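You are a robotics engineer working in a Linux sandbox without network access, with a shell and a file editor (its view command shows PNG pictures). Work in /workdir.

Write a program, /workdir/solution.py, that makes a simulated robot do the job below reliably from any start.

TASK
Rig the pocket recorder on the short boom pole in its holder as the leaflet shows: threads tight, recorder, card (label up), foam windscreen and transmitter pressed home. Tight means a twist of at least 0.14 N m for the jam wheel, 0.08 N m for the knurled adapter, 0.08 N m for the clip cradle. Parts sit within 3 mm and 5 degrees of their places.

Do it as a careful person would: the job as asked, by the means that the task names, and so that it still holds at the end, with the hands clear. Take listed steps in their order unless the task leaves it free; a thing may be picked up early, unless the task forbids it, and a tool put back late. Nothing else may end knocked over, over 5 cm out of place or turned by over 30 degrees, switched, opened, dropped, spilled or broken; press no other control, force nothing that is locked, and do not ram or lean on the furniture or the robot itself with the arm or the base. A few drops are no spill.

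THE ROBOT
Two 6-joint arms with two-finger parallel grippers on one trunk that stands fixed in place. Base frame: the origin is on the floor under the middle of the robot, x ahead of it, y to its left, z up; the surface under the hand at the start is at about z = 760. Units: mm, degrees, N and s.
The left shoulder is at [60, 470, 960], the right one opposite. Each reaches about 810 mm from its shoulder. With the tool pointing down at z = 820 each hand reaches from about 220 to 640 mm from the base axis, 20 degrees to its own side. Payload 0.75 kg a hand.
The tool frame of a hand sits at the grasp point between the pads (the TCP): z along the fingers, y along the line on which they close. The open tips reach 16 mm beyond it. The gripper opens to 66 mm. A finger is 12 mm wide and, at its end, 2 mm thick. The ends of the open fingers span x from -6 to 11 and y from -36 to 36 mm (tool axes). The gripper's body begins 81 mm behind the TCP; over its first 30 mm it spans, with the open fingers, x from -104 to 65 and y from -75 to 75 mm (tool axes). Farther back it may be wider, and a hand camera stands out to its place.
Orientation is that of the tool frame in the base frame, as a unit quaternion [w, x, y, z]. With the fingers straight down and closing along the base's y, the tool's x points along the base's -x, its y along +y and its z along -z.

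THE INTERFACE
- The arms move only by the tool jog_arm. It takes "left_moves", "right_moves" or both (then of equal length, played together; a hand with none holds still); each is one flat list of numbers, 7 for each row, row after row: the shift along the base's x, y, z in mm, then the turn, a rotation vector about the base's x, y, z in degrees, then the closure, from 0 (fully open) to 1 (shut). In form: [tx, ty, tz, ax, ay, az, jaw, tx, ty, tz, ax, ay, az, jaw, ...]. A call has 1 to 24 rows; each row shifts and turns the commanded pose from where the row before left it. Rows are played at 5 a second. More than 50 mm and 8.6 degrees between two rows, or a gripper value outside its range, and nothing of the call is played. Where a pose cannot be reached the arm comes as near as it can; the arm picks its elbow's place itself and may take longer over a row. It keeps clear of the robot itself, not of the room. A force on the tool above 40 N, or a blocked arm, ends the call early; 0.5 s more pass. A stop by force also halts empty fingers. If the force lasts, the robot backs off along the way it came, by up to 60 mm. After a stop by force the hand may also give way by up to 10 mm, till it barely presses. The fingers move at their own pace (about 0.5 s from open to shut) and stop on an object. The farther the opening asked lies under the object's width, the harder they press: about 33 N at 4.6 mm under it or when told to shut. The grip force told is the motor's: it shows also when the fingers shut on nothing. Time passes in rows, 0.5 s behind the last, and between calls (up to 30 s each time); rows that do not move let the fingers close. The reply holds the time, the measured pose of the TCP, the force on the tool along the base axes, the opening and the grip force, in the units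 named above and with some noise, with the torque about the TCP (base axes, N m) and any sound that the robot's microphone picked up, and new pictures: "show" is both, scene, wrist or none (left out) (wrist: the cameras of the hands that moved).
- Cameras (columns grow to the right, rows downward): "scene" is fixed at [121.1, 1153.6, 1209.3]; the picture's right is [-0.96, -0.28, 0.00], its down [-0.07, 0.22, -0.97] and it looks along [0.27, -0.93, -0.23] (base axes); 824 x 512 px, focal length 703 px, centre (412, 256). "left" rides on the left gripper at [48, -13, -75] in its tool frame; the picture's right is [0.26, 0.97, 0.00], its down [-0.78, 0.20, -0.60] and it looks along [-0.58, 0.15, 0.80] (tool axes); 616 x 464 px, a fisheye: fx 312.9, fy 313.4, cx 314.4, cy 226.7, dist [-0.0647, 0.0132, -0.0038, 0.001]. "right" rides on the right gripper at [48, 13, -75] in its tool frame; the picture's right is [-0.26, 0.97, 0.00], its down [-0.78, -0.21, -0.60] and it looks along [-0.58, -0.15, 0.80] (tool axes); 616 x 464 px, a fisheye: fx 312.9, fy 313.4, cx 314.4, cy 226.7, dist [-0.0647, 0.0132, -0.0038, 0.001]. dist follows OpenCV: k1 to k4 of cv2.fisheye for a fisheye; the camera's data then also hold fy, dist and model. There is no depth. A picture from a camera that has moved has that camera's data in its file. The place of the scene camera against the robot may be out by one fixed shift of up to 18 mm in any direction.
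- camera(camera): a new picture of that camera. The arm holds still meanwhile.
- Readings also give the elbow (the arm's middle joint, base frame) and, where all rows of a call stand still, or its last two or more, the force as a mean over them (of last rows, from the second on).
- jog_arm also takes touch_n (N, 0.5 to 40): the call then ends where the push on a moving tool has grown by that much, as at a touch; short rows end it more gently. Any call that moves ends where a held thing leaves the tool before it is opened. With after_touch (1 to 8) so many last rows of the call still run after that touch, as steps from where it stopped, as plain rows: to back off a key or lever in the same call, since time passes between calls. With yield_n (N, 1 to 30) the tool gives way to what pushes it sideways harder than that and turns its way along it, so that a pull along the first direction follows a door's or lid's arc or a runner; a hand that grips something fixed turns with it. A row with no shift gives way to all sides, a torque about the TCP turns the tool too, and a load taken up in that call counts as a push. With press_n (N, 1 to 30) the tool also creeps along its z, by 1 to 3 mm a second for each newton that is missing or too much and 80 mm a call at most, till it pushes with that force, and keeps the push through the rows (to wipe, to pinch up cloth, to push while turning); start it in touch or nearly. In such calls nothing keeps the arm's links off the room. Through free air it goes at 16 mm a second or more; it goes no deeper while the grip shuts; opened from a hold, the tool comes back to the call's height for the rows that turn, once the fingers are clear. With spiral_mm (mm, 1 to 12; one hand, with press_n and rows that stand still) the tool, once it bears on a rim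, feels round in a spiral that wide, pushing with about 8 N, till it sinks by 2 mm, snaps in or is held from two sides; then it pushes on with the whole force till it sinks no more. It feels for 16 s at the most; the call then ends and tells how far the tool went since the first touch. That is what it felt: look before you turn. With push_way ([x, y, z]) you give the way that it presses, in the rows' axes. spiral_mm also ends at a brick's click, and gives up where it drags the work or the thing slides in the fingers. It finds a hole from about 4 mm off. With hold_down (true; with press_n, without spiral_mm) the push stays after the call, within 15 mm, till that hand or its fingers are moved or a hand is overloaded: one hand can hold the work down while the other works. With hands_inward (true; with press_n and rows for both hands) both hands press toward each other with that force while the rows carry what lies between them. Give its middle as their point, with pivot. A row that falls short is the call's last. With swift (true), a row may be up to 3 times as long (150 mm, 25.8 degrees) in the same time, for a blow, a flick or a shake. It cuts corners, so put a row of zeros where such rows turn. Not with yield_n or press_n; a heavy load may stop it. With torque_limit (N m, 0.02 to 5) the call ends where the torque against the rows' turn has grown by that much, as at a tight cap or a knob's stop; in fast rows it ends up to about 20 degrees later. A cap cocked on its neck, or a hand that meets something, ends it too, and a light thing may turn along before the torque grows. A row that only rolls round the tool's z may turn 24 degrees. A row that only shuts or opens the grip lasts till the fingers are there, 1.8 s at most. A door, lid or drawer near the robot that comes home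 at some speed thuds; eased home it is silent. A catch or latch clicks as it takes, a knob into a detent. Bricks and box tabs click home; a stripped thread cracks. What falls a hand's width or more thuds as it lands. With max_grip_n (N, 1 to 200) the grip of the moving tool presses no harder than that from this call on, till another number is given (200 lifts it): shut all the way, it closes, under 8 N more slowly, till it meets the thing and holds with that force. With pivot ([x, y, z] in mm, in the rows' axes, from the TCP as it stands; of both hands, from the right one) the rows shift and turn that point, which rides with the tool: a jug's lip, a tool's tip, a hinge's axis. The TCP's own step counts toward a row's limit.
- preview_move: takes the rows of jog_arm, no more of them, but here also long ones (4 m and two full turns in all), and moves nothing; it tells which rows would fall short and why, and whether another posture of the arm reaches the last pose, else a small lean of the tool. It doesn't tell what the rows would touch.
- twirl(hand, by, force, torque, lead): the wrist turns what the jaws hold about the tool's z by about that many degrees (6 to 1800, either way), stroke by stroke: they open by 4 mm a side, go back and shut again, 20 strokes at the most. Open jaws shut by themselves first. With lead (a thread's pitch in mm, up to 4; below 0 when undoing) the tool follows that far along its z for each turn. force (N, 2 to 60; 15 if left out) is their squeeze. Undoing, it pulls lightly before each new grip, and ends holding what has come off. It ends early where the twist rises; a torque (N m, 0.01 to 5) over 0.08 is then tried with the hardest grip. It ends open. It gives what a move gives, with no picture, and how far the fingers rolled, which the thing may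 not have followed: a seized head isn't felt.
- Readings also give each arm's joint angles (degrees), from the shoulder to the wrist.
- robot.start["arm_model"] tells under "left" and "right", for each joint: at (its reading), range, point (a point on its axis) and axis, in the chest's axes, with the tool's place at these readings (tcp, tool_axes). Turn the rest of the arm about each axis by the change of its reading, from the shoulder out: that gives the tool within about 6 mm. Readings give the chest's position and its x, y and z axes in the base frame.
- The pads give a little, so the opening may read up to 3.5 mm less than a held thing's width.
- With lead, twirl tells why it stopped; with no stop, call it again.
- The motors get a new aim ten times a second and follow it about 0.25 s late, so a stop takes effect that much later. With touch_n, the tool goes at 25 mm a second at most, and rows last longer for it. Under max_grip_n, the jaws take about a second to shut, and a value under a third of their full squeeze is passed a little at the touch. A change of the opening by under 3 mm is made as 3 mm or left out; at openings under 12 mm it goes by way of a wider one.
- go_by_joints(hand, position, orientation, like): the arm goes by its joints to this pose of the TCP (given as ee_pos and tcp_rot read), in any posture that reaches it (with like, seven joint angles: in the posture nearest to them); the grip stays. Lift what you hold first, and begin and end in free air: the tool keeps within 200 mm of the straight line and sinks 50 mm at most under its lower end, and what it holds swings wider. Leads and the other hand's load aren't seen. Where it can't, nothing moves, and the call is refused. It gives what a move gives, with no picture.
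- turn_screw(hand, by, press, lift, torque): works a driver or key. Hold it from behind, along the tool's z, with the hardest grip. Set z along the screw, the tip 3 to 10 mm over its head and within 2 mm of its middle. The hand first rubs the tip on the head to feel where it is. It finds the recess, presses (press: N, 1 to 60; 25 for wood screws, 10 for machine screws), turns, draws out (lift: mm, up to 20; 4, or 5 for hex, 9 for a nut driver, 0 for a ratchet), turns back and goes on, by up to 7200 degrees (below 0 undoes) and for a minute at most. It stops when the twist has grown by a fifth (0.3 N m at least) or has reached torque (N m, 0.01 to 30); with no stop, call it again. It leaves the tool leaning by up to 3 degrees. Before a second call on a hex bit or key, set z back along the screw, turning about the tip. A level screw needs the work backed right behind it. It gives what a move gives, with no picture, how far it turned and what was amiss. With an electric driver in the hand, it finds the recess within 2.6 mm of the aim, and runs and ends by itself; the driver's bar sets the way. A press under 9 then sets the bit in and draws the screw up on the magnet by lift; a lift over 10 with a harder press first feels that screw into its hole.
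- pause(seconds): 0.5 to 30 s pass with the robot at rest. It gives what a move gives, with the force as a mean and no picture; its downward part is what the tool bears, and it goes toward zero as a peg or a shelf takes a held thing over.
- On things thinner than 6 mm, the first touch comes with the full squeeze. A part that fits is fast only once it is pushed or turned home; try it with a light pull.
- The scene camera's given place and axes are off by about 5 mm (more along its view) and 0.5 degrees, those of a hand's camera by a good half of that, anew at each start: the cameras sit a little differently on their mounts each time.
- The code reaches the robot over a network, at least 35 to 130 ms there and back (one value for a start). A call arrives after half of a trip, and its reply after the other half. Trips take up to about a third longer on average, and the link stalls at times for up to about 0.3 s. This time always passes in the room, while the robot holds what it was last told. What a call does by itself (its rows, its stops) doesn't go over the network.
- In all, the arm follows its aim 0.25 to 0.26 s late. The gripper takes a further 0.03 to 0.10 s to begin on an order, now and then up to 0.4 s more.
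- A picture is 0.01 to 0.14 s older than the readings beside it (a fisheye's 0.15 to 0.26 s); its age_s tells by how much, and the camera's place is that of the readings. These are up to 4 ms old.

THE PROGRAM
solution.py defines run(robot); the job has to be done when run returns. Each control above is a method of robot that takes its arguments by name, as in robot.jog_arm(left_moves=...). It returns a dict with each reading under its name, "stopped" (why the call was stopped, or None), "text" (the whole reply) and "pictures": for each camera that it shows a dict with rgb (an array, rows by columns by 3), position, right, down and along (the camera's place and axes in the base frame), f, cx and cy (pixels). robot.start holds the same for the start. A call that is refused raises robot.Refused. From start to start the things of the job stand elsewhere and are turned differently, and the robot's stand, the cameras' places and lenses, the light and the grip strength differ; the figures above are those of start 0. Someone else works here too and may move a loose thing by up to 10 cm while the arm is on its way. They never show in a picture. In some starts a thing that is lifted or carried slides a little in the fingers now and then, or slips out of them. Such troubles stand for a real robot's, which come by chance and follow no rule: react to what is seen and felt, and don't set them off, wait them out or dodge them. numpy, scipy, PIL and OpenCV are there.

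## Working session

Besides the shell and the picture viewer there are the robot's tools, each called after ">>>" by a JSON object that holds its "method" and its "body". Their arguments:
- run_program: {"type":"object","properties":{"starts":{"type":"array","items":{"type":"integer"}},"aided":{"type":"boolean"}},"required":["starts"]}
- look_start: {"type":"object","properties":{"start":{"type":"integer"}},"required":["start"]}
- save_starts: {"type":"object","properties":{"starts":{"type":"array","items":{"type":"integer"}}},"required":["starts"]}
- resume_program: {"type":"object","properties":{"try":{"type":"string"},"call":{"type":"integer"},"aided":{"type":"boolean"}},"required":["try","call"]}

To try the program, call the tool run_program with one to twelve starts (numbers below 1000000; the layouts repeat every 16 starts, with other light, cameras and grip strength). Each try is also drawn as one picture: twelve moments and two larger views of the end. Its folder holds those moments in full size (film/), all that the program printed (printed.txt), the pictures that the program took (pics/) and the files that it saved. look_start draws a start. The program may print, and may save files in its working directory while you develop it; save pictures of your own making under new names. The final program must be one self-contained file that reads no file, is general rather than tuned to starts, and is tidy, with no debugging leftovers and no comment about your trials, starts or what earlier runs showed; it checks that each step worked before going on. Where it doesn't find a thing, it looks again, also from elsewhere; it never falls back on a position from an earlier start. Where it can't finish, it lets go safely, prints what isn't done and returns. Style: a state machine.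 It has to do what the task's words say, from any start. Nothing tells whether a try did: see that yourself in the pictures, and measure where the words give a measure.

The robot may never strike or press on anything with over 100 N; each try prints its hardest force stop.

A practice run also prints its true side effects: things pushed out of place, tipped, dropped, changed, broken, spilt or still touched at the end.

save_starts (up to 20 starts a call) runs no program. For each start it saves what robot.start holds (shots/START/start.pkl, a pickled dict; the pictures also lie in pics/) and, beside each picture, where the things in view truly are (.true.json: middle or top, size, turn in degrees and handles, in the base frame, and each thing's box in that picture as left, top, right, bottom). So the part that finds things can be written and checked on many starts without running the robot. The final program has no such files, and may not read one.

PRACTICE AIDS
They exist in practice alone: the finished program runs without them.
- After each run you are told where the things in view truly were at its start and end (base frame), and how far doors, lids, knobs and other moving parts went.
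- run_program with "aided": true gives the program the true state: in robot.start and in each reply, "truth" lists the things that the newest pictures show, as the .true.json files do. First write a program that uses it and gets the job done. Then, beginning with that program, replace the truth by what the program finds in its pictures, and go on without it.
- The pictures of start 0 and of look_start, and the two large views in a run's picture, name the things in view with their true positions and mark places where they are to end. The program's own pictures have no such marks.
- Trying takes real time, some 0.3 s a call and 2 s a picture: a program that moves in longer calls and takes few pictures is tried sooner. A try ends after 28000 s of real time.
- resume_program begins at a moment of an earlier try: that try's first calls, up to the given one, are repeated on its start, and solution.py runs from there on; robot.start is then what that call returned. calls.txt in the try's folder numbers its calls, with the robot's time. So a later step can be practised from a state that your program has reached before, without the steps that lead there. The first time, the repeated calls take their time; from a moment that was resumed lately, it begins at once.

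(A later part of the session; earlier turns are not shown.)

>>> {"method": "run_program", "body": {"starts": [212,213,214,215,216,217,218,219,220,221,222,223]}}

```text
start 212: the program ran to its end; ended at 1496 s after 966 calls; force stops 0; side effects: none; picture: runs/063_start212/film.png
truly, at the start (base frame, mm): jam wheel middle [335.0, 183.0, 776.0], turned -141.0 degrees; knurled adapter middle [260.0, 136.0, 780.0], turned 18.0 degrees; clip cradle middle [276.0, 324.0, 791.0], turned -11.0 degrees; pocket recorder middle [414.0, -220.0, 786.0], turned 142.0 degrees; recorder card middle [288.0, -330.0, 789.0], turned -90.0 degrees; foam windscreen middle [438.0, -350.0, 792.0], turned -90.0 degrees; plug-in transmitter middle [275.0, -210.0, 779.0], turned -90.0 degrees; short boom pole middle [438.0, 107.0, 821.0], turned 180.0 degrees; work board middle [363.0, -50.0, 773.0], turned -90.0 degrees; fur windscreen middle [570.0, -73.0, 812.0], turned 12.0 degrees
truly, at the end (base frame, mm): jam wheel middle [439.0, -50.0, 861.0], turned 173.0 degrees; knurled adapter middle [439.0, -50.0, 878.0], turned -62.0 degrees; clip cradle middle [439.0, -47.0, 902.0], turned 180.0 degrees; pocket recorder middle [439.0, -58.0, 918.0], turned 180.0 degrees; recorder card middle [421.0, -82.0, 919.0], turned 90.0 degrees; foam windscreen middle [439.0, -139.0, 918.0], turned 180.0 degrees; plug-in transmitter middle [440.0, 10.0, 922.0], turned 179.0 degrees; rail clamp middle [570.0, -580.0, 798.0], slid to -0.0 (shut -35.0, open 135.0); desk stand clutch middle [610.0, -810.0, 886.0], turned to 0.0 degrees (shut 0.0, open 120.0); desk stand column middle [610.0, -810.0, 868.0], slid to -0.0 (shut 0.0, open 65.0); clapperboard middle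 [603.0, 677.0, 770.0], turned -81.0 degrees; leaflet middle [624.0, 291.0, 893.0], turned -88.0 degrees
truly, parts that move: rail clamp slides from -35 (shut) to 135 (open) mm: -0 at the start, -0 to -0 on the way, -0 at the end; desk stand clutch turns from 0 (shut) to 120 (open) degrees: 0 at the start, 0 to 0 on the way, 0 at the end; desk stand column slides from 0 (shut) to 65 (open) mm: -0 at the start, -0 to -0 on the way, -0 at the end; cable tie strap turns from 0 (shut) to 80 (open) degrees: -0 at the start, -0 to -0 on the way, -0 at the end; small lock collar turns from 0 (shut) to 120 (open) degrees: 0 at the start, 0 to 0 on the way, 0 at the end; big lock collar turns from 0 (shut) to 120 (open) degrees: 0 at the start, 0 to 0 on the way, 0 at the end; lock wheel turns from 0 (shut) to 180 (open) degrees: 0 at the start, 0 to 0 on the way, 0 at the end; card flap turns from 0 (shut) to 140 (open) degrees: 0.9 at the start, 0.9 to 0.9 on the way, 0.9 at the end
The recorder is rigged.

start 213: the program ran to its end; ended at 1870 s after 1226 calls; force stops 0; side effects: none; picture: runs/063_start213/film.png
truly, at the start (base frame, mm): jam wheel middle [310.0, 80.0, 776.0], turned -45.0 degrees; knurled adapter middle [401.0, 350.0, 780.0], turned 24.0 degrees; clip cradle middle [345.0, 280.0, 790.0], turned -90.0 degrees; pocket recorder middle [344.0, -36.0, 786.0], turned -72.0 degrees; recorder card middle [338.0, -280.0, 789.0], turned -90.0 degrees; foam windscreen middle [488.0, -300.0, 792.0], turned -90.0 degrees; plug-in transmitter middle [325.0, -160.0, 779.0], turned -90.0 degrees; short boom pole middle [488.0, 158.0, 821.0], turned -180.0 degrees; work board middle [413.0, 0.0, 773.0], turned -90.0 degrees; leaflet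 middle [680.0, 275.0, 893.0], turned -90.0 degrees; fur windscreen middle [615.0, -88.0, 812.0], turned 10.0 degrees
truly, at the end (base frame, mm): jam wheel middle [489.0, 1.0, 861.0], turned -3.0 degrees; knurled adapter middle [489.0, 1.0, 878.0], turned 8.0 degrees; clip cradle middle [489.0, 3.0, 902.0], turned -180.0 degrees; pocket recorder middle [489.0, -8.0, 918.0], turned 180.0 degrees; recorder card middle [470.0, -31.0, 919.0], turned 89.0 degrees; foam windscreen middle [489.0, -88.0, 918.0], turned 180.0 degrees; plug-in transmitter middle [490.0, 60.0, 922.0], turned 179.0 degrees; rail clamp middle [620.0, -530.0, 798.0], slid to -0.0 (shut -35.0, open 135.0)
truly, parts that move: rail clamp slides from -35 (shut) to 135 (open) mm: -0 at the start, -0 to -0 on the way, -0 at the end; desk stand clutch turns from 0 (shut) to 120 (open) degrees: 0 at the start, 0 to 0 on the way, 0 at the end; desk stand column slides from 0 (shut) to 65 (open) mm: -0 at the start, -0 to -0 on the way, -0 at the end; clapper stick turns from 0 (shut) to 45 (open) degrees: 0 at the start, 0 to 0 on the way, 0 at the end; cable tie strap turns from 0 (shut) to 80 (open) degrees: -0 at the start, -0 to -0 on the way, -0 at the end; small lock collar turns from 0 (shut) to 120 (open) degrees: 0 at the start, 0 to 0 on the way, 0 at the end; big lock collar turns from 0 (shut) to 120 (open) degrees: 0 at the start, 0 to 0 on the way, 0 at the end; level rocker turns from 0 (shut) to 8 (open) degrees: -0 at the start, -0 to -0 on the way, -0 at the end
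The recorder is rigged.

start 214: the program ran to its end; ended at 1343 s after 887 calls; force stops 0; side effects: none; picture: runs/063_start214/film.png
truly, at the start (base frame, mm): jam wheel middle [323.0, -220.0, 776.0], turned -96.0 degrees; knurled adapter middle [352.0, 64.0, 780.0], turned 8.0 degrees; clip cradle middle [359.0, 142.0, 790.0], turned -86.0 degrees; pocket recorder middle [469.0, -306.0, 786.0], turned 23.0 degrees; recorder card middle [338.0, -430.0, 789.0], turned -90.0 degrees; foam windscreen middle [488.0, -450.0, 792.0], turned -90.0 degrees; plug-in transmitter middle [325.0, -310.0, 779.0], turned -90.0 degrees; short boom pole middle [488.0, 8.0, 821.0], turned -180.0 degrees; work board middle [413.0, -150.0, 773.0], turned -90.0 degrees; fur windscreen middle [625.0, -177.0, 812.0], turned 11.0 degrees; rail clamp middle [620.0, -680.0, 798.0], slid to -0.0 (shut -35.0, open 135.0)
truly, at the end (base frame, mm): jam wheel middle [489.0, -150.0, 861.0], turned 84.0 degrees; knurled adapter middle [489.0, -150.0, 878.0], turned 168.0 degrees; clip cradle middle [489.0, -148.0, 902.0], turned 180.0 degrees; pocket recorder middle [489.0, -159.0, 918.0], turned 179.0 degrees; recorder card middle [470.0, -182.0, 919.0], turned 89.0 degrees; foam windscreen middle [488.0, -239.0, 918.0], turned 179.0 degrees; plug-in transmitter middle [490.0, -90.0, 922.0], turned 179.0 degrees; rail clamp middle [620.0, -680.0, 798.0], slid to -0.0 (shut -35.0, open 135.0); clapperboard middle [668.0, 573.0, 770.0], turned -82.0 degrees
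truly, parts that move: rail clamp slides from -35 (shut) to 135 (open) mm: -0 at the start, -0 to -0 on the way, -0 at the end; clapper stick turns from 0 (shut) to 45 (open) degrees: 0 at the start, 0 to 0 on the way, 0 at the end; lock wheel turns from 0 (shut) to 180 (open) degrees: 0 at the start, 0 to 0 on the way, 0 at the end; card flap turns from 0 (shut) to 140 (open) degrees: 0.9 at the start, 0.9 to 0.9 on the way, 0.9 at the end; cable tie strap turns from 0 (shut) to 80 (open) degrees: -0 at the start, -0 to -0 on the way, -0 at the end; small lock collar turns from 0 (shut) to 120 (open) degrees: 0 at the start, 0 to 0 on the way, 0 at the end; level rocker turns from 0 (shut) to 8 (open) degrees: -0 at the start, -0 to -0 on the way, -0 at the end; red wing screw turns from 0 (shut) to 120 (open) degrees: 0 at the start, 0 to 0 on the way, 0 at the end
The recorder is rigged.

start 215: the program ran to its end; ended at 1679 s after 1099 calls; force stops 0; side effects: none; picture: runs/063_start215/film.png
truly, at the start (base frame, mm): jam wheel middle [325.0, 307.0, 776.0], turned -74.0 degrees; knurled adapter middle [328.0, 252.0, 780.0], turned -83.0 degrees; clip cradle middle [361.0, 25.0, 791.0], turned 137.0 degrees; pocket recorder middle [416.0, -212.0, 786.0], turned -152.0 degrees; recorder card middle [338.0, -330.0, 789.0], turned -90.0 degrees; foam windscreen middle [488.0, -350.0, 792.0], turned -90.0 degrees; plug-in transmitter middle [325.0, -210.0, 779.0], turned -90.0 degrees; work board middle [413.0, -50.0, 773.0], turned -90.0 degrees; fur windscreen middle [617.0, -95.0, 812.0], turned 10.0 degrees; short boom pole middle [488.0, 108.0, 821.0], turned -180.0 degrees; level rocker middle [690.0, -129.0, 837.0],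 turned to -0.0 degrees (shut 0.0, open 8.0); card flap middle [718.0, -140.0, 836.0], turned to 0.9 degrees (shut 0.0, open 140.0); audio recorder middle [705.0, -129.0, 801.0], turned 10.0 degrees; lock wheel middle [723.0, -78.0, 800.0], turned to 0.0 degrees (shut 0.0, open 180.0); recorder cradle middle [729.0, -124.0, 800.0], turned 11.0 degrees
truly, at the end (base frame, mm): jam wheel middle [489.0, -50.0, 861.0], turned -162.0 degrees; knurled adapter middle [489.0, -50.0, 878.0], turned 89.0 degrees; clip cradle middle [490.0, -48.0, 902.0], turned 166.0 degrees; pocket recorder middle [487.0, -58.0, 918.0], turned 165.0 degrees; recorder card middle [464.0, -77.0, 919.0], turned 75.0 degrees; foam windscreen middle [467.0, -136.0, 918.0], turned 165.0 degrees; plug-in transmitter middle [504.0, 7.0, 922.0], turned 165.0 degrees; rail clamp middle [620.0, -580.0, 798.0], slid to -0.0 (shut -35.0, open 135.0); red wing screw middle [620.0, -637.0, 796.0], turned to 0.0 degrees (shut 0.0, open 120.0); desk stand clutch middle [660.0, -810.0, 886.0], turned to 0.0 degrees (shut 0.0, open 120.0); desk stand column middle [660.0, -810.0, 868.0], slid to -0.0 (shut 0.0, open 65.0)
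truly, parts that move: level rocker turns from 0 (shut) to 8 (open) degrees: -0 at the start, -0 to -0 on the way, -0 at the end; card flap turns from 0 (shut) to 140 (open) degrees: 0.9 at the start, 0.9 to 0.9 on the way, 0.9 at the end; lock wheel turns from 0 (shut) to 180 (open) degrees: 0 at the start, 0 to 0 on the way, 0 at the end; rail clamp slides from -35 (shut) to 135 (open) mm: -0 at the start, -0 to -0 on the way, -0 at the end; red wing screw turns from 0 (shut) to 120 (open) degrees: 0 at the start, 0 to 0 on the way, 0 at the end; clapper stick turns from 0 (shut) to 45 (open) degrees: 0 at the start, 0 to 0 on the way, 0 at the end; record key slides from 0 (shut) to 1 (open) mm: -0 at the start, -0 to -0 on the way, -0 at the end; menu key slides from 0 (shut) to 1 (open) mm: -0 at the start, -0 to -0 on the way, -0 at the end
The recorder is rigged.

start 216: the program ran to its end; ended at 1678 s after 1096 calls; force stops 0; side effects: none; picture: runs/063_start216/film.png
truly, at the start (base frame, mm): jam wheel middle [312.0, 169.0, 776.0], turned -129.0 degrees; knurled adapter middle [401.0, 97.0, 780.0], turned -113.0 degrees; clip cradle middle [356.0, 303.0, 791.0], turned -153.0 degrees; pocket recorder middle [449.0, -101.0, 786.0], turned -105.0 degrees; recorder card middle [338.0, -180.0, 789.0], turned -90.0 degrees; foam windscreen middle [488.0, -200.0, 792.0], turned -90.0 degrees; plug-in transmitter middle [325.0, -60.0, 779.0], turned -90.0 degrees; work board middle [413.0, 100.0, 773.0], turned -90.0 degrees; short boom pole middle [488.0, 257.0, 821.0], turned 180.0 degrees; fur windscreen middle [652.0, 57.0, 812.0], turned 14.0 degrees; leaflet middle [690.0, 424.0, 893.0], turned -86.0 degrees; audio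 recorder middle [743.0, 30.0, 801.0], turned 14.0 degrees; card flap middle [756.0, 20.0, 836.0], turned to 0.9 degrees (shut 0.0, open 140.0)
truly, at the end (base frame, mm): jam wheel middle [489.0, 100.0, 861.0], turned 143.0 degrees; knurled adapter middle [489.0, 100.0, 878.0], turned 171.0 degrees; clip cradle middle [489.0, 102.0, 902.0], turned 180.0 degrees; pocket recorder middle [489.0, 91.0, 918.0], turned 180.0 degrees; recorder card middle [471.0, 68.0, 919.0], turned 90.0 degrees; foam windscreen middle [489.0, 11.0, 918.0], turned 180.0 degrees; plug-in transmitter middle [489.0, 159.0, 922.0], turned 180.0 degrees; desk stand clutch middle [660.0, -660.0, 886.0], turned to 0.0 degrees (shut 0.0, open 120.0); red wing screw middle [620.0, -487.0, 796.0], turned to 0.0 degrees (shut 0.0, open 120.0); desk stand column middle [660.0, -660.0, 868.0], slid to -0.0 (shut 0.0, open 65.0); rail clamp middle [620.0, -430.0, 798.0], slid to -0.0 (shut -35.0, open 135.0); short boom pole middle [489.0, 257.0, 821.0], turned 180.0 degrees; leaflet middle [690.0, 424.0, 893.0], turned -86.0 degrees; desk stand middle [660.0, -660.0, 816.0], turned -90.0 degrees
truly, parts that move: card flap turns from 0 (shut) to 140 (open) degrees: 0.9 at the start, 0.9 to 0.9 on the way, 0.9 at the end; desk stand clutch turns from 0 (shut) to 120 (open) degrees: 0 at the start, 0 to 0 on the way, 0 at the end; red wing screw turns from 0 (shut) to 120 (open) degrees: 0 at the start, 0 to 0 on the way, 0 at the end; desk stand column slides from 0 (shut) to 65 (open) mm: -0 at the start, -0 to -0 on the way, -0 at the end; rail clamp slides from -35 (shut) to 135 (open) mm: -0 at the start, -0 to -0 on the way, -0 at the end; clapper stick turns from 0 (shut) to 45 (open) degrees: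 0 at the start, 0 to 0 on the way, 0 at the end; lock wheel turns from 0 (shut) to 180 (open) degrees: 0 at the start, 0 to 0 on the way, 0 at the end; play key slides from 0 (shut) to 1 (open) mm: -0 at the start, -0 to -0 on the way, -0 at the end
set on the foam: the foam is no longer where it was
The recorder is rigged.

start 217: the program ran to its end; ended at 1483 s after 948 calls; force stops 0; side effects: none; picture: runs/063_start217/film.png
truly, at the start (base frame, mm): jam wheel middle [324.0, -268.0, 776.0], turned 143.0 degrees; knurled adapter middle [305.0, -195.0, 780.0], turned 99.0 degrees; clip cradle middle [312.0, 143.0, 791.0], turned -40.0 degrees; pocket recorder middle [398.0, -386.0, 786.0], turned 71.0 degrees; recorder card middle [288.0, -480.0, 789.0], turned -90.0 degrees; foam windscreen middle [438.0, -500.0, 792.0], turned -90.0 degrees; plug-in transmitter middle [275.0, -360.0, 779.0], turned -90.0 degrees; short boom pole middle [438.0, -42.0, 821.0], turned -180.0 degrees; work board middle [363.0, -200.0, 773.0], turned -90.0 degrees; leaflet middle [630.0, 75.0, 893.0], turned -90.0 degrees; fur windscreen middle [565.0, -288.0, 812.0], turned 10.0 degrees
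truly, at the end (base frame, mm): jam wheel middle [441.0, -199.0, 861.0], turned 114.0 degrees; knurled adapter middle [441.0, -199.0, 878.0], turned 138.0 degrees; clip cradle middle [441.0, -197.0, 902.0], turned 179.0 degrees; pocket recorder middle [441.0, -208.0, 918.0], turned 179.0 degrees; recorder card middle [422.0, -231.0, 919.0], turned 90.0 degrees; foam windscreen middle [440.0, -288.0, 918.0], turned 179.0 degrees; plug-in transmitter middle [441.0, -140.0, 922.0], turned 179.0 degrees; rail clamp middle [570.0, -730.0, 798.0], slid to -0.0 (shut -35.0, open 135.0); fur windscreen middle [565.0, -288.0, 812.0], turned 10.0 degrees; level rocker middle [638.0, -322.0, 837.0], turned to -0.0 degrees (shut 0.0, open 8.0)
truly, parts that move: rail clamp slides from -35 (shut) to 135 (open) mm: -0 at the start, -0 to -0 on the way, -0 at the end; card flap turns from 0 (shut) to 140 (open) degrees: 0.9 at the start, 0.9 to 0.9 on the way, 0.9 at the end; clapper stick turns from 0 (shut) to 45 (open) degrees: 0 at the start, 0 to 0 on the way, 0 at the end; lock wheel turns from 0 (shut) to 180 (open) degrees: 0 at the start, 0 to 0 on the way, 0 at the end; cable tie strap turns from 0 (shut) to 80 (open) degrees: -0 at the start, -0 to -0 on the way, -0 at the end; record key slides from 0 (shut) to 1 (open) mm: -0 at the start, -0 to -0 on the way, -0 at the end; play key slides from 0 (shut) to 1 (open) mm: -0 at the start, -0 to -0 on the way, -0 at the end; stop key slides from 0 (shut) to 1 (open) mm: -0 at the start, -0 to -0 on the way, -0 at the end
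The recorder is rigged.

start 218: the program ran to its end; ended at 1521 s after 954 calls; force stops 0; side effects: none; picture: runs/063_start218/film.png
truly, at the start (base frame, mm): jam wheel middle [312.0, -226.0, 776.0], turned -165.0 degrees; knurled adapter middle [267.0, -158.0, 780.0], turned 52.0 degrees; clip cradle middle [338.0, 187.0, 791.0], turned 3.0 degrees; pocket recorder middle [373.0, -333.0, 786.0], turned -9.0 degrees; recorder card middle [288.0, -430.0, 789.0], turned -90.0 degrees; foam windscreen middle [438.0, -450.0, 792.0], turned -90.0 degrees; plug-in transmitter middle [275.0, -310.0, 779.0], turned -90.0 degrees; short boom pole middle [438.0, 7.0, 821.0], turned 180.0 degrees; work board middle [363.0, -150.0, 773.0], turned -90.0 degrees; fur windscreen middle [565.0, -225.0, 812.0], turned 11.0 degrees; leaflet middle [625.0, 139.0, 893.0], turned -89.0 degrees
truly, at the end (base frame, mm): jam wheel middle [439.0, -150.0, 861.0], turned -118.0 degrees; knurled adapter middle [439.0, -150.0, 878.0], turned 167.0 degrees; clip cradle middle [439.0, -147.0, 902.0], turned -180.0 degrees; pocket recorder middle [439.0, -158.0, 918.0], turned -180.0 degrees; recorder card middle [420.0, -182.0, 919.0], turned 90.0 degrees; foam windscreen middle [440.0, -239.0, 918.0], turned -180.0 degrees; plug-in transmitter middle [439.0, -90.0, 922.0], turned -180.0 degrees; rail clamp middle [570.0, -680.0, 798.0], slid to -0.0 (shut -35.0, open 135.0); clapperboard middle [609.0, 525.0, 770.0], turned -82.0 degrees
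truly, parts that move: rail clamp slides from -35 (shut) to 135 (open) mm: -0 at the start, -0 to -0 on the way, -0 at the end; clapper stick turns from 0 (shut) to 45 (open) degrees: 0 at the start, 0 to 0 on the way, 0 at the end; cable tie strap turns from 0 (shut) to 80 (open) degrees: -0 at the start, -0 to -0 on the way, -0 at the end; lock wheel turns from 0 (shut) to 180 (open) degrees: 0 at the start, 0 to 0 on the way, 0 at the end; card flap turns from 0 (shut) to 140 (open) degrees: 0.9 at the start, 0.9 to 0.9 on the way, 0.9 at the end; red wing screw turns from 0 (shut) to 120 (open) degrees: 0 at the start, 0 to 0 on the way, 0 at the end; record key slides from 0 (shut) to 1 (open) mm: -0 at the start, -0 to -0 on the way, -0 at the end; menu key slides from 0 (shut) to 1 (open) mm: -0 at the start, -0 to -0 on the way, -0 at the end
start the wheel: the wheel is no longer where it was
The recorder is rigged.

start 219: the program ran to its end; ended at 1310 s after 844 calls; force stops 0; side effects: none; picture: runs/063_start219/film.png
truly, at the start (base frame, mm): jam wheel middle [293.0, -74.0, 776.0], turned -134.0 degrees; knurled adapter middle [325.0, -160.0, 780.0], turned -6.0 degrees; clip cradle middle [284.0, 64.0, 790.0], turned -56.0 degrees; pocket recorder middle [380.0, -333.0, 786.0], turned -177.0 degrees; recorder card middle [288.0, -480.0, 789.0], turned -90.0 degrees; foam windscreen middle [438.0, -500.0, 792.0], turned -90.0 degrees; plug-in transmitter middle [275.0, -360.0, 779.0], turned -90.0 degrees; work board middle [363.0, -200.0, 773.0], turned -90.0 degrees; fur windscreen middle [572.0, -275.0, 812.0], turned 12.0 degrees; clapperboard middle [600.0, 476.0, 770.0], turned -81.0 degrees; card flap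 middle [674.0, -316.0, 836.0], turned to 0.9 degrees (shut 0.0, open 140.0); audio recorder middle [661.0, -306.0, 801.0], turned 12.0 degrees; clapper stick middle [708.0, 493.0, 769.0], turned to 0.0 degrees (shut 0.0, open 45.0); short boom pole middle [438.0, -42.0, 821.0], turned -180.0 degrees; lock wheel middle [678.0, -254.0, 800.0], turned to 0.0 degrees (shut 0.0, open 180.0); recorder cradle middle [685.0, -300.0, 800.0], turned 13.0 degrees
truly, at the end (base frame, mm): jam wheel middle [439.0, -200.0, 861.0], turned -12.0 degrees; knurled adapter middle [439.0, -200.0, 878.0], turned -174.0 degrees; clip cradle middle [439.0, -197.0, 902.0], turned 180.0 degrees; pocket recorder middle [439.0, -208.0, 918.0], turned -180.0 degrees; recorder card middle [420.0, -232.0, 919.0], turned 90.0 degrees; foam windscreen middle [439.0, -289.0, 918.0], turned -180.0 degrees; plug-in transmitter middle [439.0, -140.0, 922.0], turned -180.0 degrees; rail clamp middle [570.0, -730.0, 798.0], slid to -0.0 (shut -35.0, open 135.0); clapperboard middle [600.0, 476.0, 770.0], turned -81.0 degrees; red wing screw middle [570.0, -787.0, 796.0], turned to 0.0 degrees (shut 0.0, open 120.0); fur windscreen middle [572.0, -275.0, 812.0], turned 12.0 degrees; work board middle [363.0, -200.0, 773.0], turned -90.0 degrees; level rocker middle [646.0, -307.0, 837.0], turned to -0.0 degrees (shut 0.0, open 8.0)
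truly, parts that move: card flap turns from 0 (shut) to 140 (open) degrees: 0.9 at the start, 0.9 to 0.9 on the way, 0.9 at the end; clapper stick turns from 0 (shut) to 45 (open) degrees: 0 at the start, 0 to 0 on the way, 0 at the end; lock wheel turns from 0 (shut) to 180 (open) degrees: 0 at the start, 0 to 0 on the way, 0 at the end; rail clamp slides from -35 (shut) to 135 (open) mm: -0 at the start, -0 to -0 on the way, -0 at the end; cable tie strap turns from 0 (shut) to 80 (open) degrees: -0 at the start, -0 to -0 on the way, -0 at the end; red wing screw turns from 0 (shut) to 120 (open) degrees: 0 at the start, 0 to 0 on the way, 0 at the end; play key slides from 0 (shut) to 1 (open) mm: -0 at the start, -0 to -0 on the way, -0 at the end; stop key slides from 0 (shut) to 1 (open) mm: -0 at the start, -0 to -0 on the way, -0 at the end
The recorder is rigged.

start 220: the program ran to its end; ended at 1748 s after 1070 calls; force stops 0; side effects: none; picture: runs/063_start220/film.png
truly, at the start (base frame, mm): jam wheel middle [363.0, -15.0, 776.0], turned 65.0 degrees; knurled adapter middle [400.0, -200.0, 780.0], turned -104.0 degrees; clip cradle middle [359.0, 91.0, 791.0], turned 55.0 degrees; pocket recorder middle [332.0, -249.0, 786.0], turned -8.0 degrees; recorder card middle [338.0, -480.0, 789.0], turned -90.0 degrees; foam windscreen middle [488.0, -500.0, 792.0], turned -90.0 degrees; plug-in transmitter middle [325.0, -360.0, 779.0], turned -90.0 degrees; short boom pole middle [488.0, -43.0, 821.0], turned 180.0 degrees; work board middle [413.0, -200.0, 773.0], turned -90.0 degrees; fur windscreen middle [625.0, -252.0, 812.0], turned 11.0 degrees; card flap middle [727.0, -295.0, 836.0], turned to 0.9 degrees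 (shut 0.0, open 140.0); audio recorder middle [714.0, -284.0, 801.0], turned 12.0 degrees; leaflet middle [681.0, 112.0, 893.0], turned -89.0 degrees
truly, at the end (base frame, mm): jam wheel middle [486.0, -201.0, 861.0], turned 154.0 degrees; knurled adapter middle [486.0, -201.0, 878.0], turned 169.0 degrees; clip cradle middle [486.0, -198.0, 902.0], turned 180.0 degrees; pocket recorder middle [486.0, -209.0, 918.0], turned 179.0 degrees; recorder card middle [467.0, -232.0, 919.0], turned 89.0 degrees; foam windscreen middle [484.0, -289.0, 918.0], turned 179.0 degrees; plug-in transmitter middle [487.0, -141.0, 922.0], turned 178.0 degrees; rail clamp middle [620.0, -730.0, 798.0], slid to -0.0 (shut -35.0, open 135.0); clapperboard middle [661.0, 498.0, 770.0], turned -82.0 degrees
truly, parts that move: card flap turns from 0 (shut) to 140 (open) degrees: 0.9 at the start, 0.9 to 0.9 on the way, 0.9 at the end; rail clamp slides from -35 (shut) to 135 (open) mm: -0 at the start, -0 to -0 on the way, -0 at the end; clapper stick turns from 0 (shut) to 45 (open) degrees: 0 at the start, 0 to 0 on the way, 0 at the end; cable tie strap turns from 0 (shut) to 80 (open) degrees: -0 at the start, -0 to -0 on the way, -0 at the end; lock wheel turns from 0 (shut) to 180 (open) degrees: 0 at the start, 0 to 0 on the way, 0 at the end; small lock collar turns from 0 (shut) to 120 (open) degrees: 0 at the start, 0 to 0 on the way, 0 at the end; desk stand clutch turns from 0 (shut) to 120 (open) degrees: 0 at the start, 0 to 0 on the way, 0 at the end; desk stand column slides from 0 (shut) to 65 (open) mm: -0 at the start, -0 to -0 on the way, -0 at the end
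set on the foam: the recorder has come loose
The recorder is rigged.

start 221: the program ran to its end; ended at 1421 s after 957 calls; force stops 0; side effects: none; picture: runs/063_start221/film.png
truly, at the start (base frame, mm): jam wheel middle [305.0, 82.0, 776.0], turned 114.0 degrees; knurled adapter middle [329.0, -155.0, 780.0], turned 38.0 degrees; clip cradle middle [299.0, 224.0, 791.0], turned 101.0 degrees; pocket recorder middle [384.0, -534.0, 786.0], turned -73.0 degrees; recorder card middle [288.0, -430.0, 789.0], turned -90.0 degrees; foam windscreen middle [438.0, -450.0, 792.0], turned -90.0 degrees; plug-in transmitter middle [275.0, -310.0, 779.0], turned -90.0 degrees; work board middle [363.0, -150.0, 773.0], turned -90.0 degrees; short boom pole middle [438.0, 7.0, 821.0], turned 180.0 degrees; fur windscreen middle [592.0, -241.0, 812.0], turned 12.0 degrees; card flap middle [694.0, -282.0, 836.0], turned to 0.9 degrees (shut 0.0, open 140.0); audio recorder middle [681.0, -271.0, 801.0], turned 12.0 degrees; lock wheel middle [697.0, -220.0, 800.0], turned to 0.0 degrees (shut 0.0, open 180.0); recorder cradle middle [705.0, -266.0, 800.0], turned 13.0 degrees; leaflet middle [641.0, 124.0, 893.0], turned -88.0 degrees; microphone cable middle [734.0, -164.0, 810.0]
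truly, at the end (base frame, mm): jam wheel middle [439.0, -150.0, 861.0], turned -154.0 degrees; knurled adapter middle [439.0, -150.0, 878.0], turned 157.0 degrees; clip cradle middle [439.0, -147.0, 902.0], turned -180.0 degrees; pocket recorder middle [439.0, -158.0, 918.0], turned -180.0 degrees; recorder card middle [420.0, -182.0, 919.0], turned 91.0 degrees; foam windscreen middle [440.0, -238.0, 918.0], turned -180.0 degrees; plug-in transmitter middle [439.0, -90.0, 922.0], turned -180.0 degrees; rail clamp middle [570.0, -680.0, 798.0], slid to -0.0 (shut -35.0, open 135.0); clapperboard middle [615.0, 510.0, 770.0], turned -81.0 degrees
truly, parts that move: card flap turns from 0 (shut) to 140 (open) degrees: 0.9 at the start, 0.9 to 0.9 on the way, 0.9 at the end; lock wheel turns from 0 (shut) to 180 (open) degrees: 0 at the start, 0 to 0 on the way, 0 at the end; rail clamp slides from -35 (shut) to 135 (open) mm: -0 at the start, -0 to -0 on the way, -0 at the end; red wing screw turns from 0 (shut) to 120 (open) degrees: 0 at the start, 0 to 0 on the way, 0 at the end; clapper stick turns from 0 (shut) to 45 (open) degrees: 0 at the start, 0 to 0 on the way, 0 at the end; big lock collar turns from 0 (shut) to 120 (open) degrees: 0 at the start, 0 to 0 on the way, 0 at the end; small lock collar turns from 0 (shut) to 120 (open) degrees: 0 at the start, 0 to 0 on the way, 0 at the end; cable tie strap turns from 0 (shut) to 80 (open) degrees: -0 at the start, -0 to -0 on the way, -0 at the end
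The recorder is rigged.

start 222: the program ran to its end; ended at 1590 s after 1045 calls; force stops 0; side effects: none; picture: runs/063_start222/film.png
truly, at the start (base frame, mm): jam wheel middle [326.0, 4.0, 776.0], turned -43.0 degrees; knurled adapter middle [478.0, -138.0, 780.0], turned 137.0 degrees; clip cradle middle [352.0, 209.0, 791.0], turned 108.0 degrees; pocket recorder middle [358.0, -99.0, 786.0], turned -139.0 degrees; recorder card middle [338.0, -330.0, 789.0], turned -90.0 degrees; foam windscreen middle [488.0, -350.0, 792.0], turned -90.0 degrees; plug-in transmitter middle [325.0, -210.0, 779.0], turned -90.0 degrees; short boom pole middle [488.0, 107.0, 821.0], turned 180.0 degrees; work board middle [413.0, -50.0, 773.0], turned -90.0 degrees; fur windscreen middle [644.0, -126.0, 812.0], turned 13.0 degrees; leaflet middle [691.0, 239.0, 893.0], turned -87.0 degrees; level rocker middle [719.0, -157.0, 837.0], turned to -0.0 degrees (shut 0.0, open 8.0); card flap middle [746.0, -167.0, 836.0], turned to 0.9 degrees (shut 0.0, open 140.0)
truly, at the end (base frame, mm): jam wheel middle [489.0, -50.0, 861.0], turned -119.0 degrees; knurled adapter middle [489.0, -50.0, 878.0], turned 104.0 degrees; clip cradle middle [489.0, -47.0, 902.0], turned -180.0 degrees; pocket recorder middle [489.0, -58.0, 918.0], turned -180.0 degrees; recorder card middle [470.0, -82.0, 919.0], turned 90.0 degrees; foam windscreen middle [489.0, -139.0, 918.0], turned -180.0 degrees; plug-in transmitter middle [489.0, 10.0, 922.0], turned 180.0 degrees; rail clamp middle [620.0, -580.0, 798.0], slid to -0.0 (shut -35.0, open 135.0); red wing screw middle [620.0, -637.0, 796.0], turned to 0.0 degrees (shut 0.0, open 120.0); desk stand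 clutch middle [660.0, -810.0, 886.0], turned to 0.0 degrees (shut 0.0, open 120.0); desk stand column middle [660.0, -810.0, 868.0], slid to -0.0 (shut 0.0, open 65.0); clapperboard middle [662.0, 625.0, 770.0], turned -80.0 degrees
truly, parts that move: level rocker turns from 0 (shut) to 8 (open) degrees: -0 at the start, -0 to -0 on the way, -0 at the end; card flap turns from 0 (shut) to 140 (open) degrees: 0.9 at the start, 0.9 to 0.9 on the way, 0.9 at the end; rail clamp slides from -35 (shut) to 135 (open) mm: -0 at the start, -0 to -0 on the way, -0 at the end; red wing screw turns from 0 (shut) to 120 (open) degrees: 0 at the start, 0 to 0 on the way, 0 at the end; desk stand clutch turns from 0 (shut) to 120 (open) degrees: 0 at the start, 0 to 0 on the way, 0 at the end; desk stand column slides from 0 (shut) to 65 (open) mm: -0 at the start, -0 to -0 on the way, -0 at the end; clapper stick turns from 0 (shut) to 45 (open) degrees: 0 at the start, 0 to 0 on the way, 0 at the end; cable tie strap turns from 0 (shut) to 80 (open) degrees: -0 at the start, -0 to -0 on the way, -0 at the end
set in the recorder: the recorder slipped out of the fingers
The recorder is rigged.

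start 223: the program ran to its end; ended at 1463 s after 933 calls; force stops 0; side effects: none; picture: runs/063_start223/film.png
truly, at the start (base frame, mm): jam wheel middle [330.0, -239.0, 776.0], turned -105.0 degrees; knurled adapter middle [251.0, -115.0, 780.0], turned 70.0 degrees; clip cradle middle [292.0, 65.0, 790.0], turned -109.0 degrees; pocket recorder middle [406.0, -345.0, 786.0], turned -38.0 degrees; recorder card middle [288.0, -480.0, 789.0], turned -90.0 degrees; foam windscreen middle [438.0, -500.0, 792.0], turned -90.0 degrees; plug-in transmitter middle [275.0, -360.0, 779.0], turned -90.0 degrees; clapperboard middle [604.0, 510.0, 770.0], turned -82.0 degrees; work board middle [363.0, -200.0, 773.0], turned -90.0 degrees; fur windscreen middle [564.0, -240.0, 812.0], turned 11.0 degrees; clapper stick middle [712.0, 526.0, 769.0], turned to 0.0 degrees (shut 0.0, open 45.0); level rocker middle [639.0, -273.0, 837.0], turned to -0.0 degrees (shut 0.0, open 8.0)
truly, at the end (base frame, mm): jam wheel middle [439.0, -200.0, 861.0], turned 104.0 degrees; knurled adapter middle [439.0, -200.0, 878.0], turned 135.0 degrees; clip cradle middle [439.0, -197.0, 902.0], turned 179.0 degrees; pocket recorder middle [439.0, -208.0, 918.0], turned 179.0 degrees; recorder card middle [420.0, -231.0, 919.0], turned 89.0 degrees; foam windscreen middle [438.0, -288.0, 918.0], turned 179.0 degrees; plug-in transmitter middle [440.0, -140.0, 922.0], turned 179.0 degrees; rail clamp middle [570.0, -730.0, 798.0], slid to -0.0 (shut -35.0, open 135.0); clapperboard middle [604.0, 510.0, 770.0], turned -82.0 degrees; work board middle [363.0, -200.0, 773.0], turned -90.0 degrees
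truly, parts that move: clapper stick turns from 0 (shut) to 45 (open) degrees: 0 at the start, 0 to 0 on the way, 0 at the end; level rocker turns from 0 (shut) to 8 (open) degrees: -0 at the start, -0 to -0 on the way, -0 at the end; rail clamp slides from -35 (shut) to 135 (open) mm: -0 at the start, -0 to -0 on the way, -0 at the end; big lock collar turns from 0 (shut) to 120 (open) degrees: 0 at the start, 0 to 0 on the way, 0 at the end; small lock collar turns from 0 (shut) to 120 (open) degrees: 0 at the start, 0 to 0 on the way, 0 at the end; cable tie strap turns from 0 (shut) to 80 (open) degrees: -0 at the start, -0 to -0 on the way, -0 at the end; lock wheel turns from 0 (shut) to 180 (open) degrees: 0 at the start, 0 to 0 on the way, 0 at the end; desk stand clutch turns from 0 (shut) to 120 (open) degrees: 0 at the start, 0 to 0 on the way, 0 at the end
The recorder is rigged.
```

```bash
cd /workdir; ls; ls runs | tail -20; ls runs/063_start215; wc -l src/*; diff solution.py dev/final_063.py && echo same
```

```text
dev
pics
runs
shots
solution.py
src
start0
062_start136
062_start137
062_start138
062_start139
062_start140
062_start141
062_start142
062_start143
063_start212
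063_start213
063_start214
063_start215
063_start216
063_start217
063_start218
063_start219
063_start220
063_start221
063_start222
063_start223
calls.txt
film
film.png
pics
printed.txt
solution.py
   183 src/10_geometry.py
   250 src/20_board.py
    99 src/30_calibration.py
   146 src/40_shapes.py
   171 src/45_fitting.py
   292 src/48_finding.py
    74 src/50_room.py
   251 src/55_hand.py
   300 src/60_bench.py
   398 src/70_handling.py
   305 src/80_rigging.py
   295 src/85_pressing.py
    53 src/90_machine.py
  2817 total
same
```

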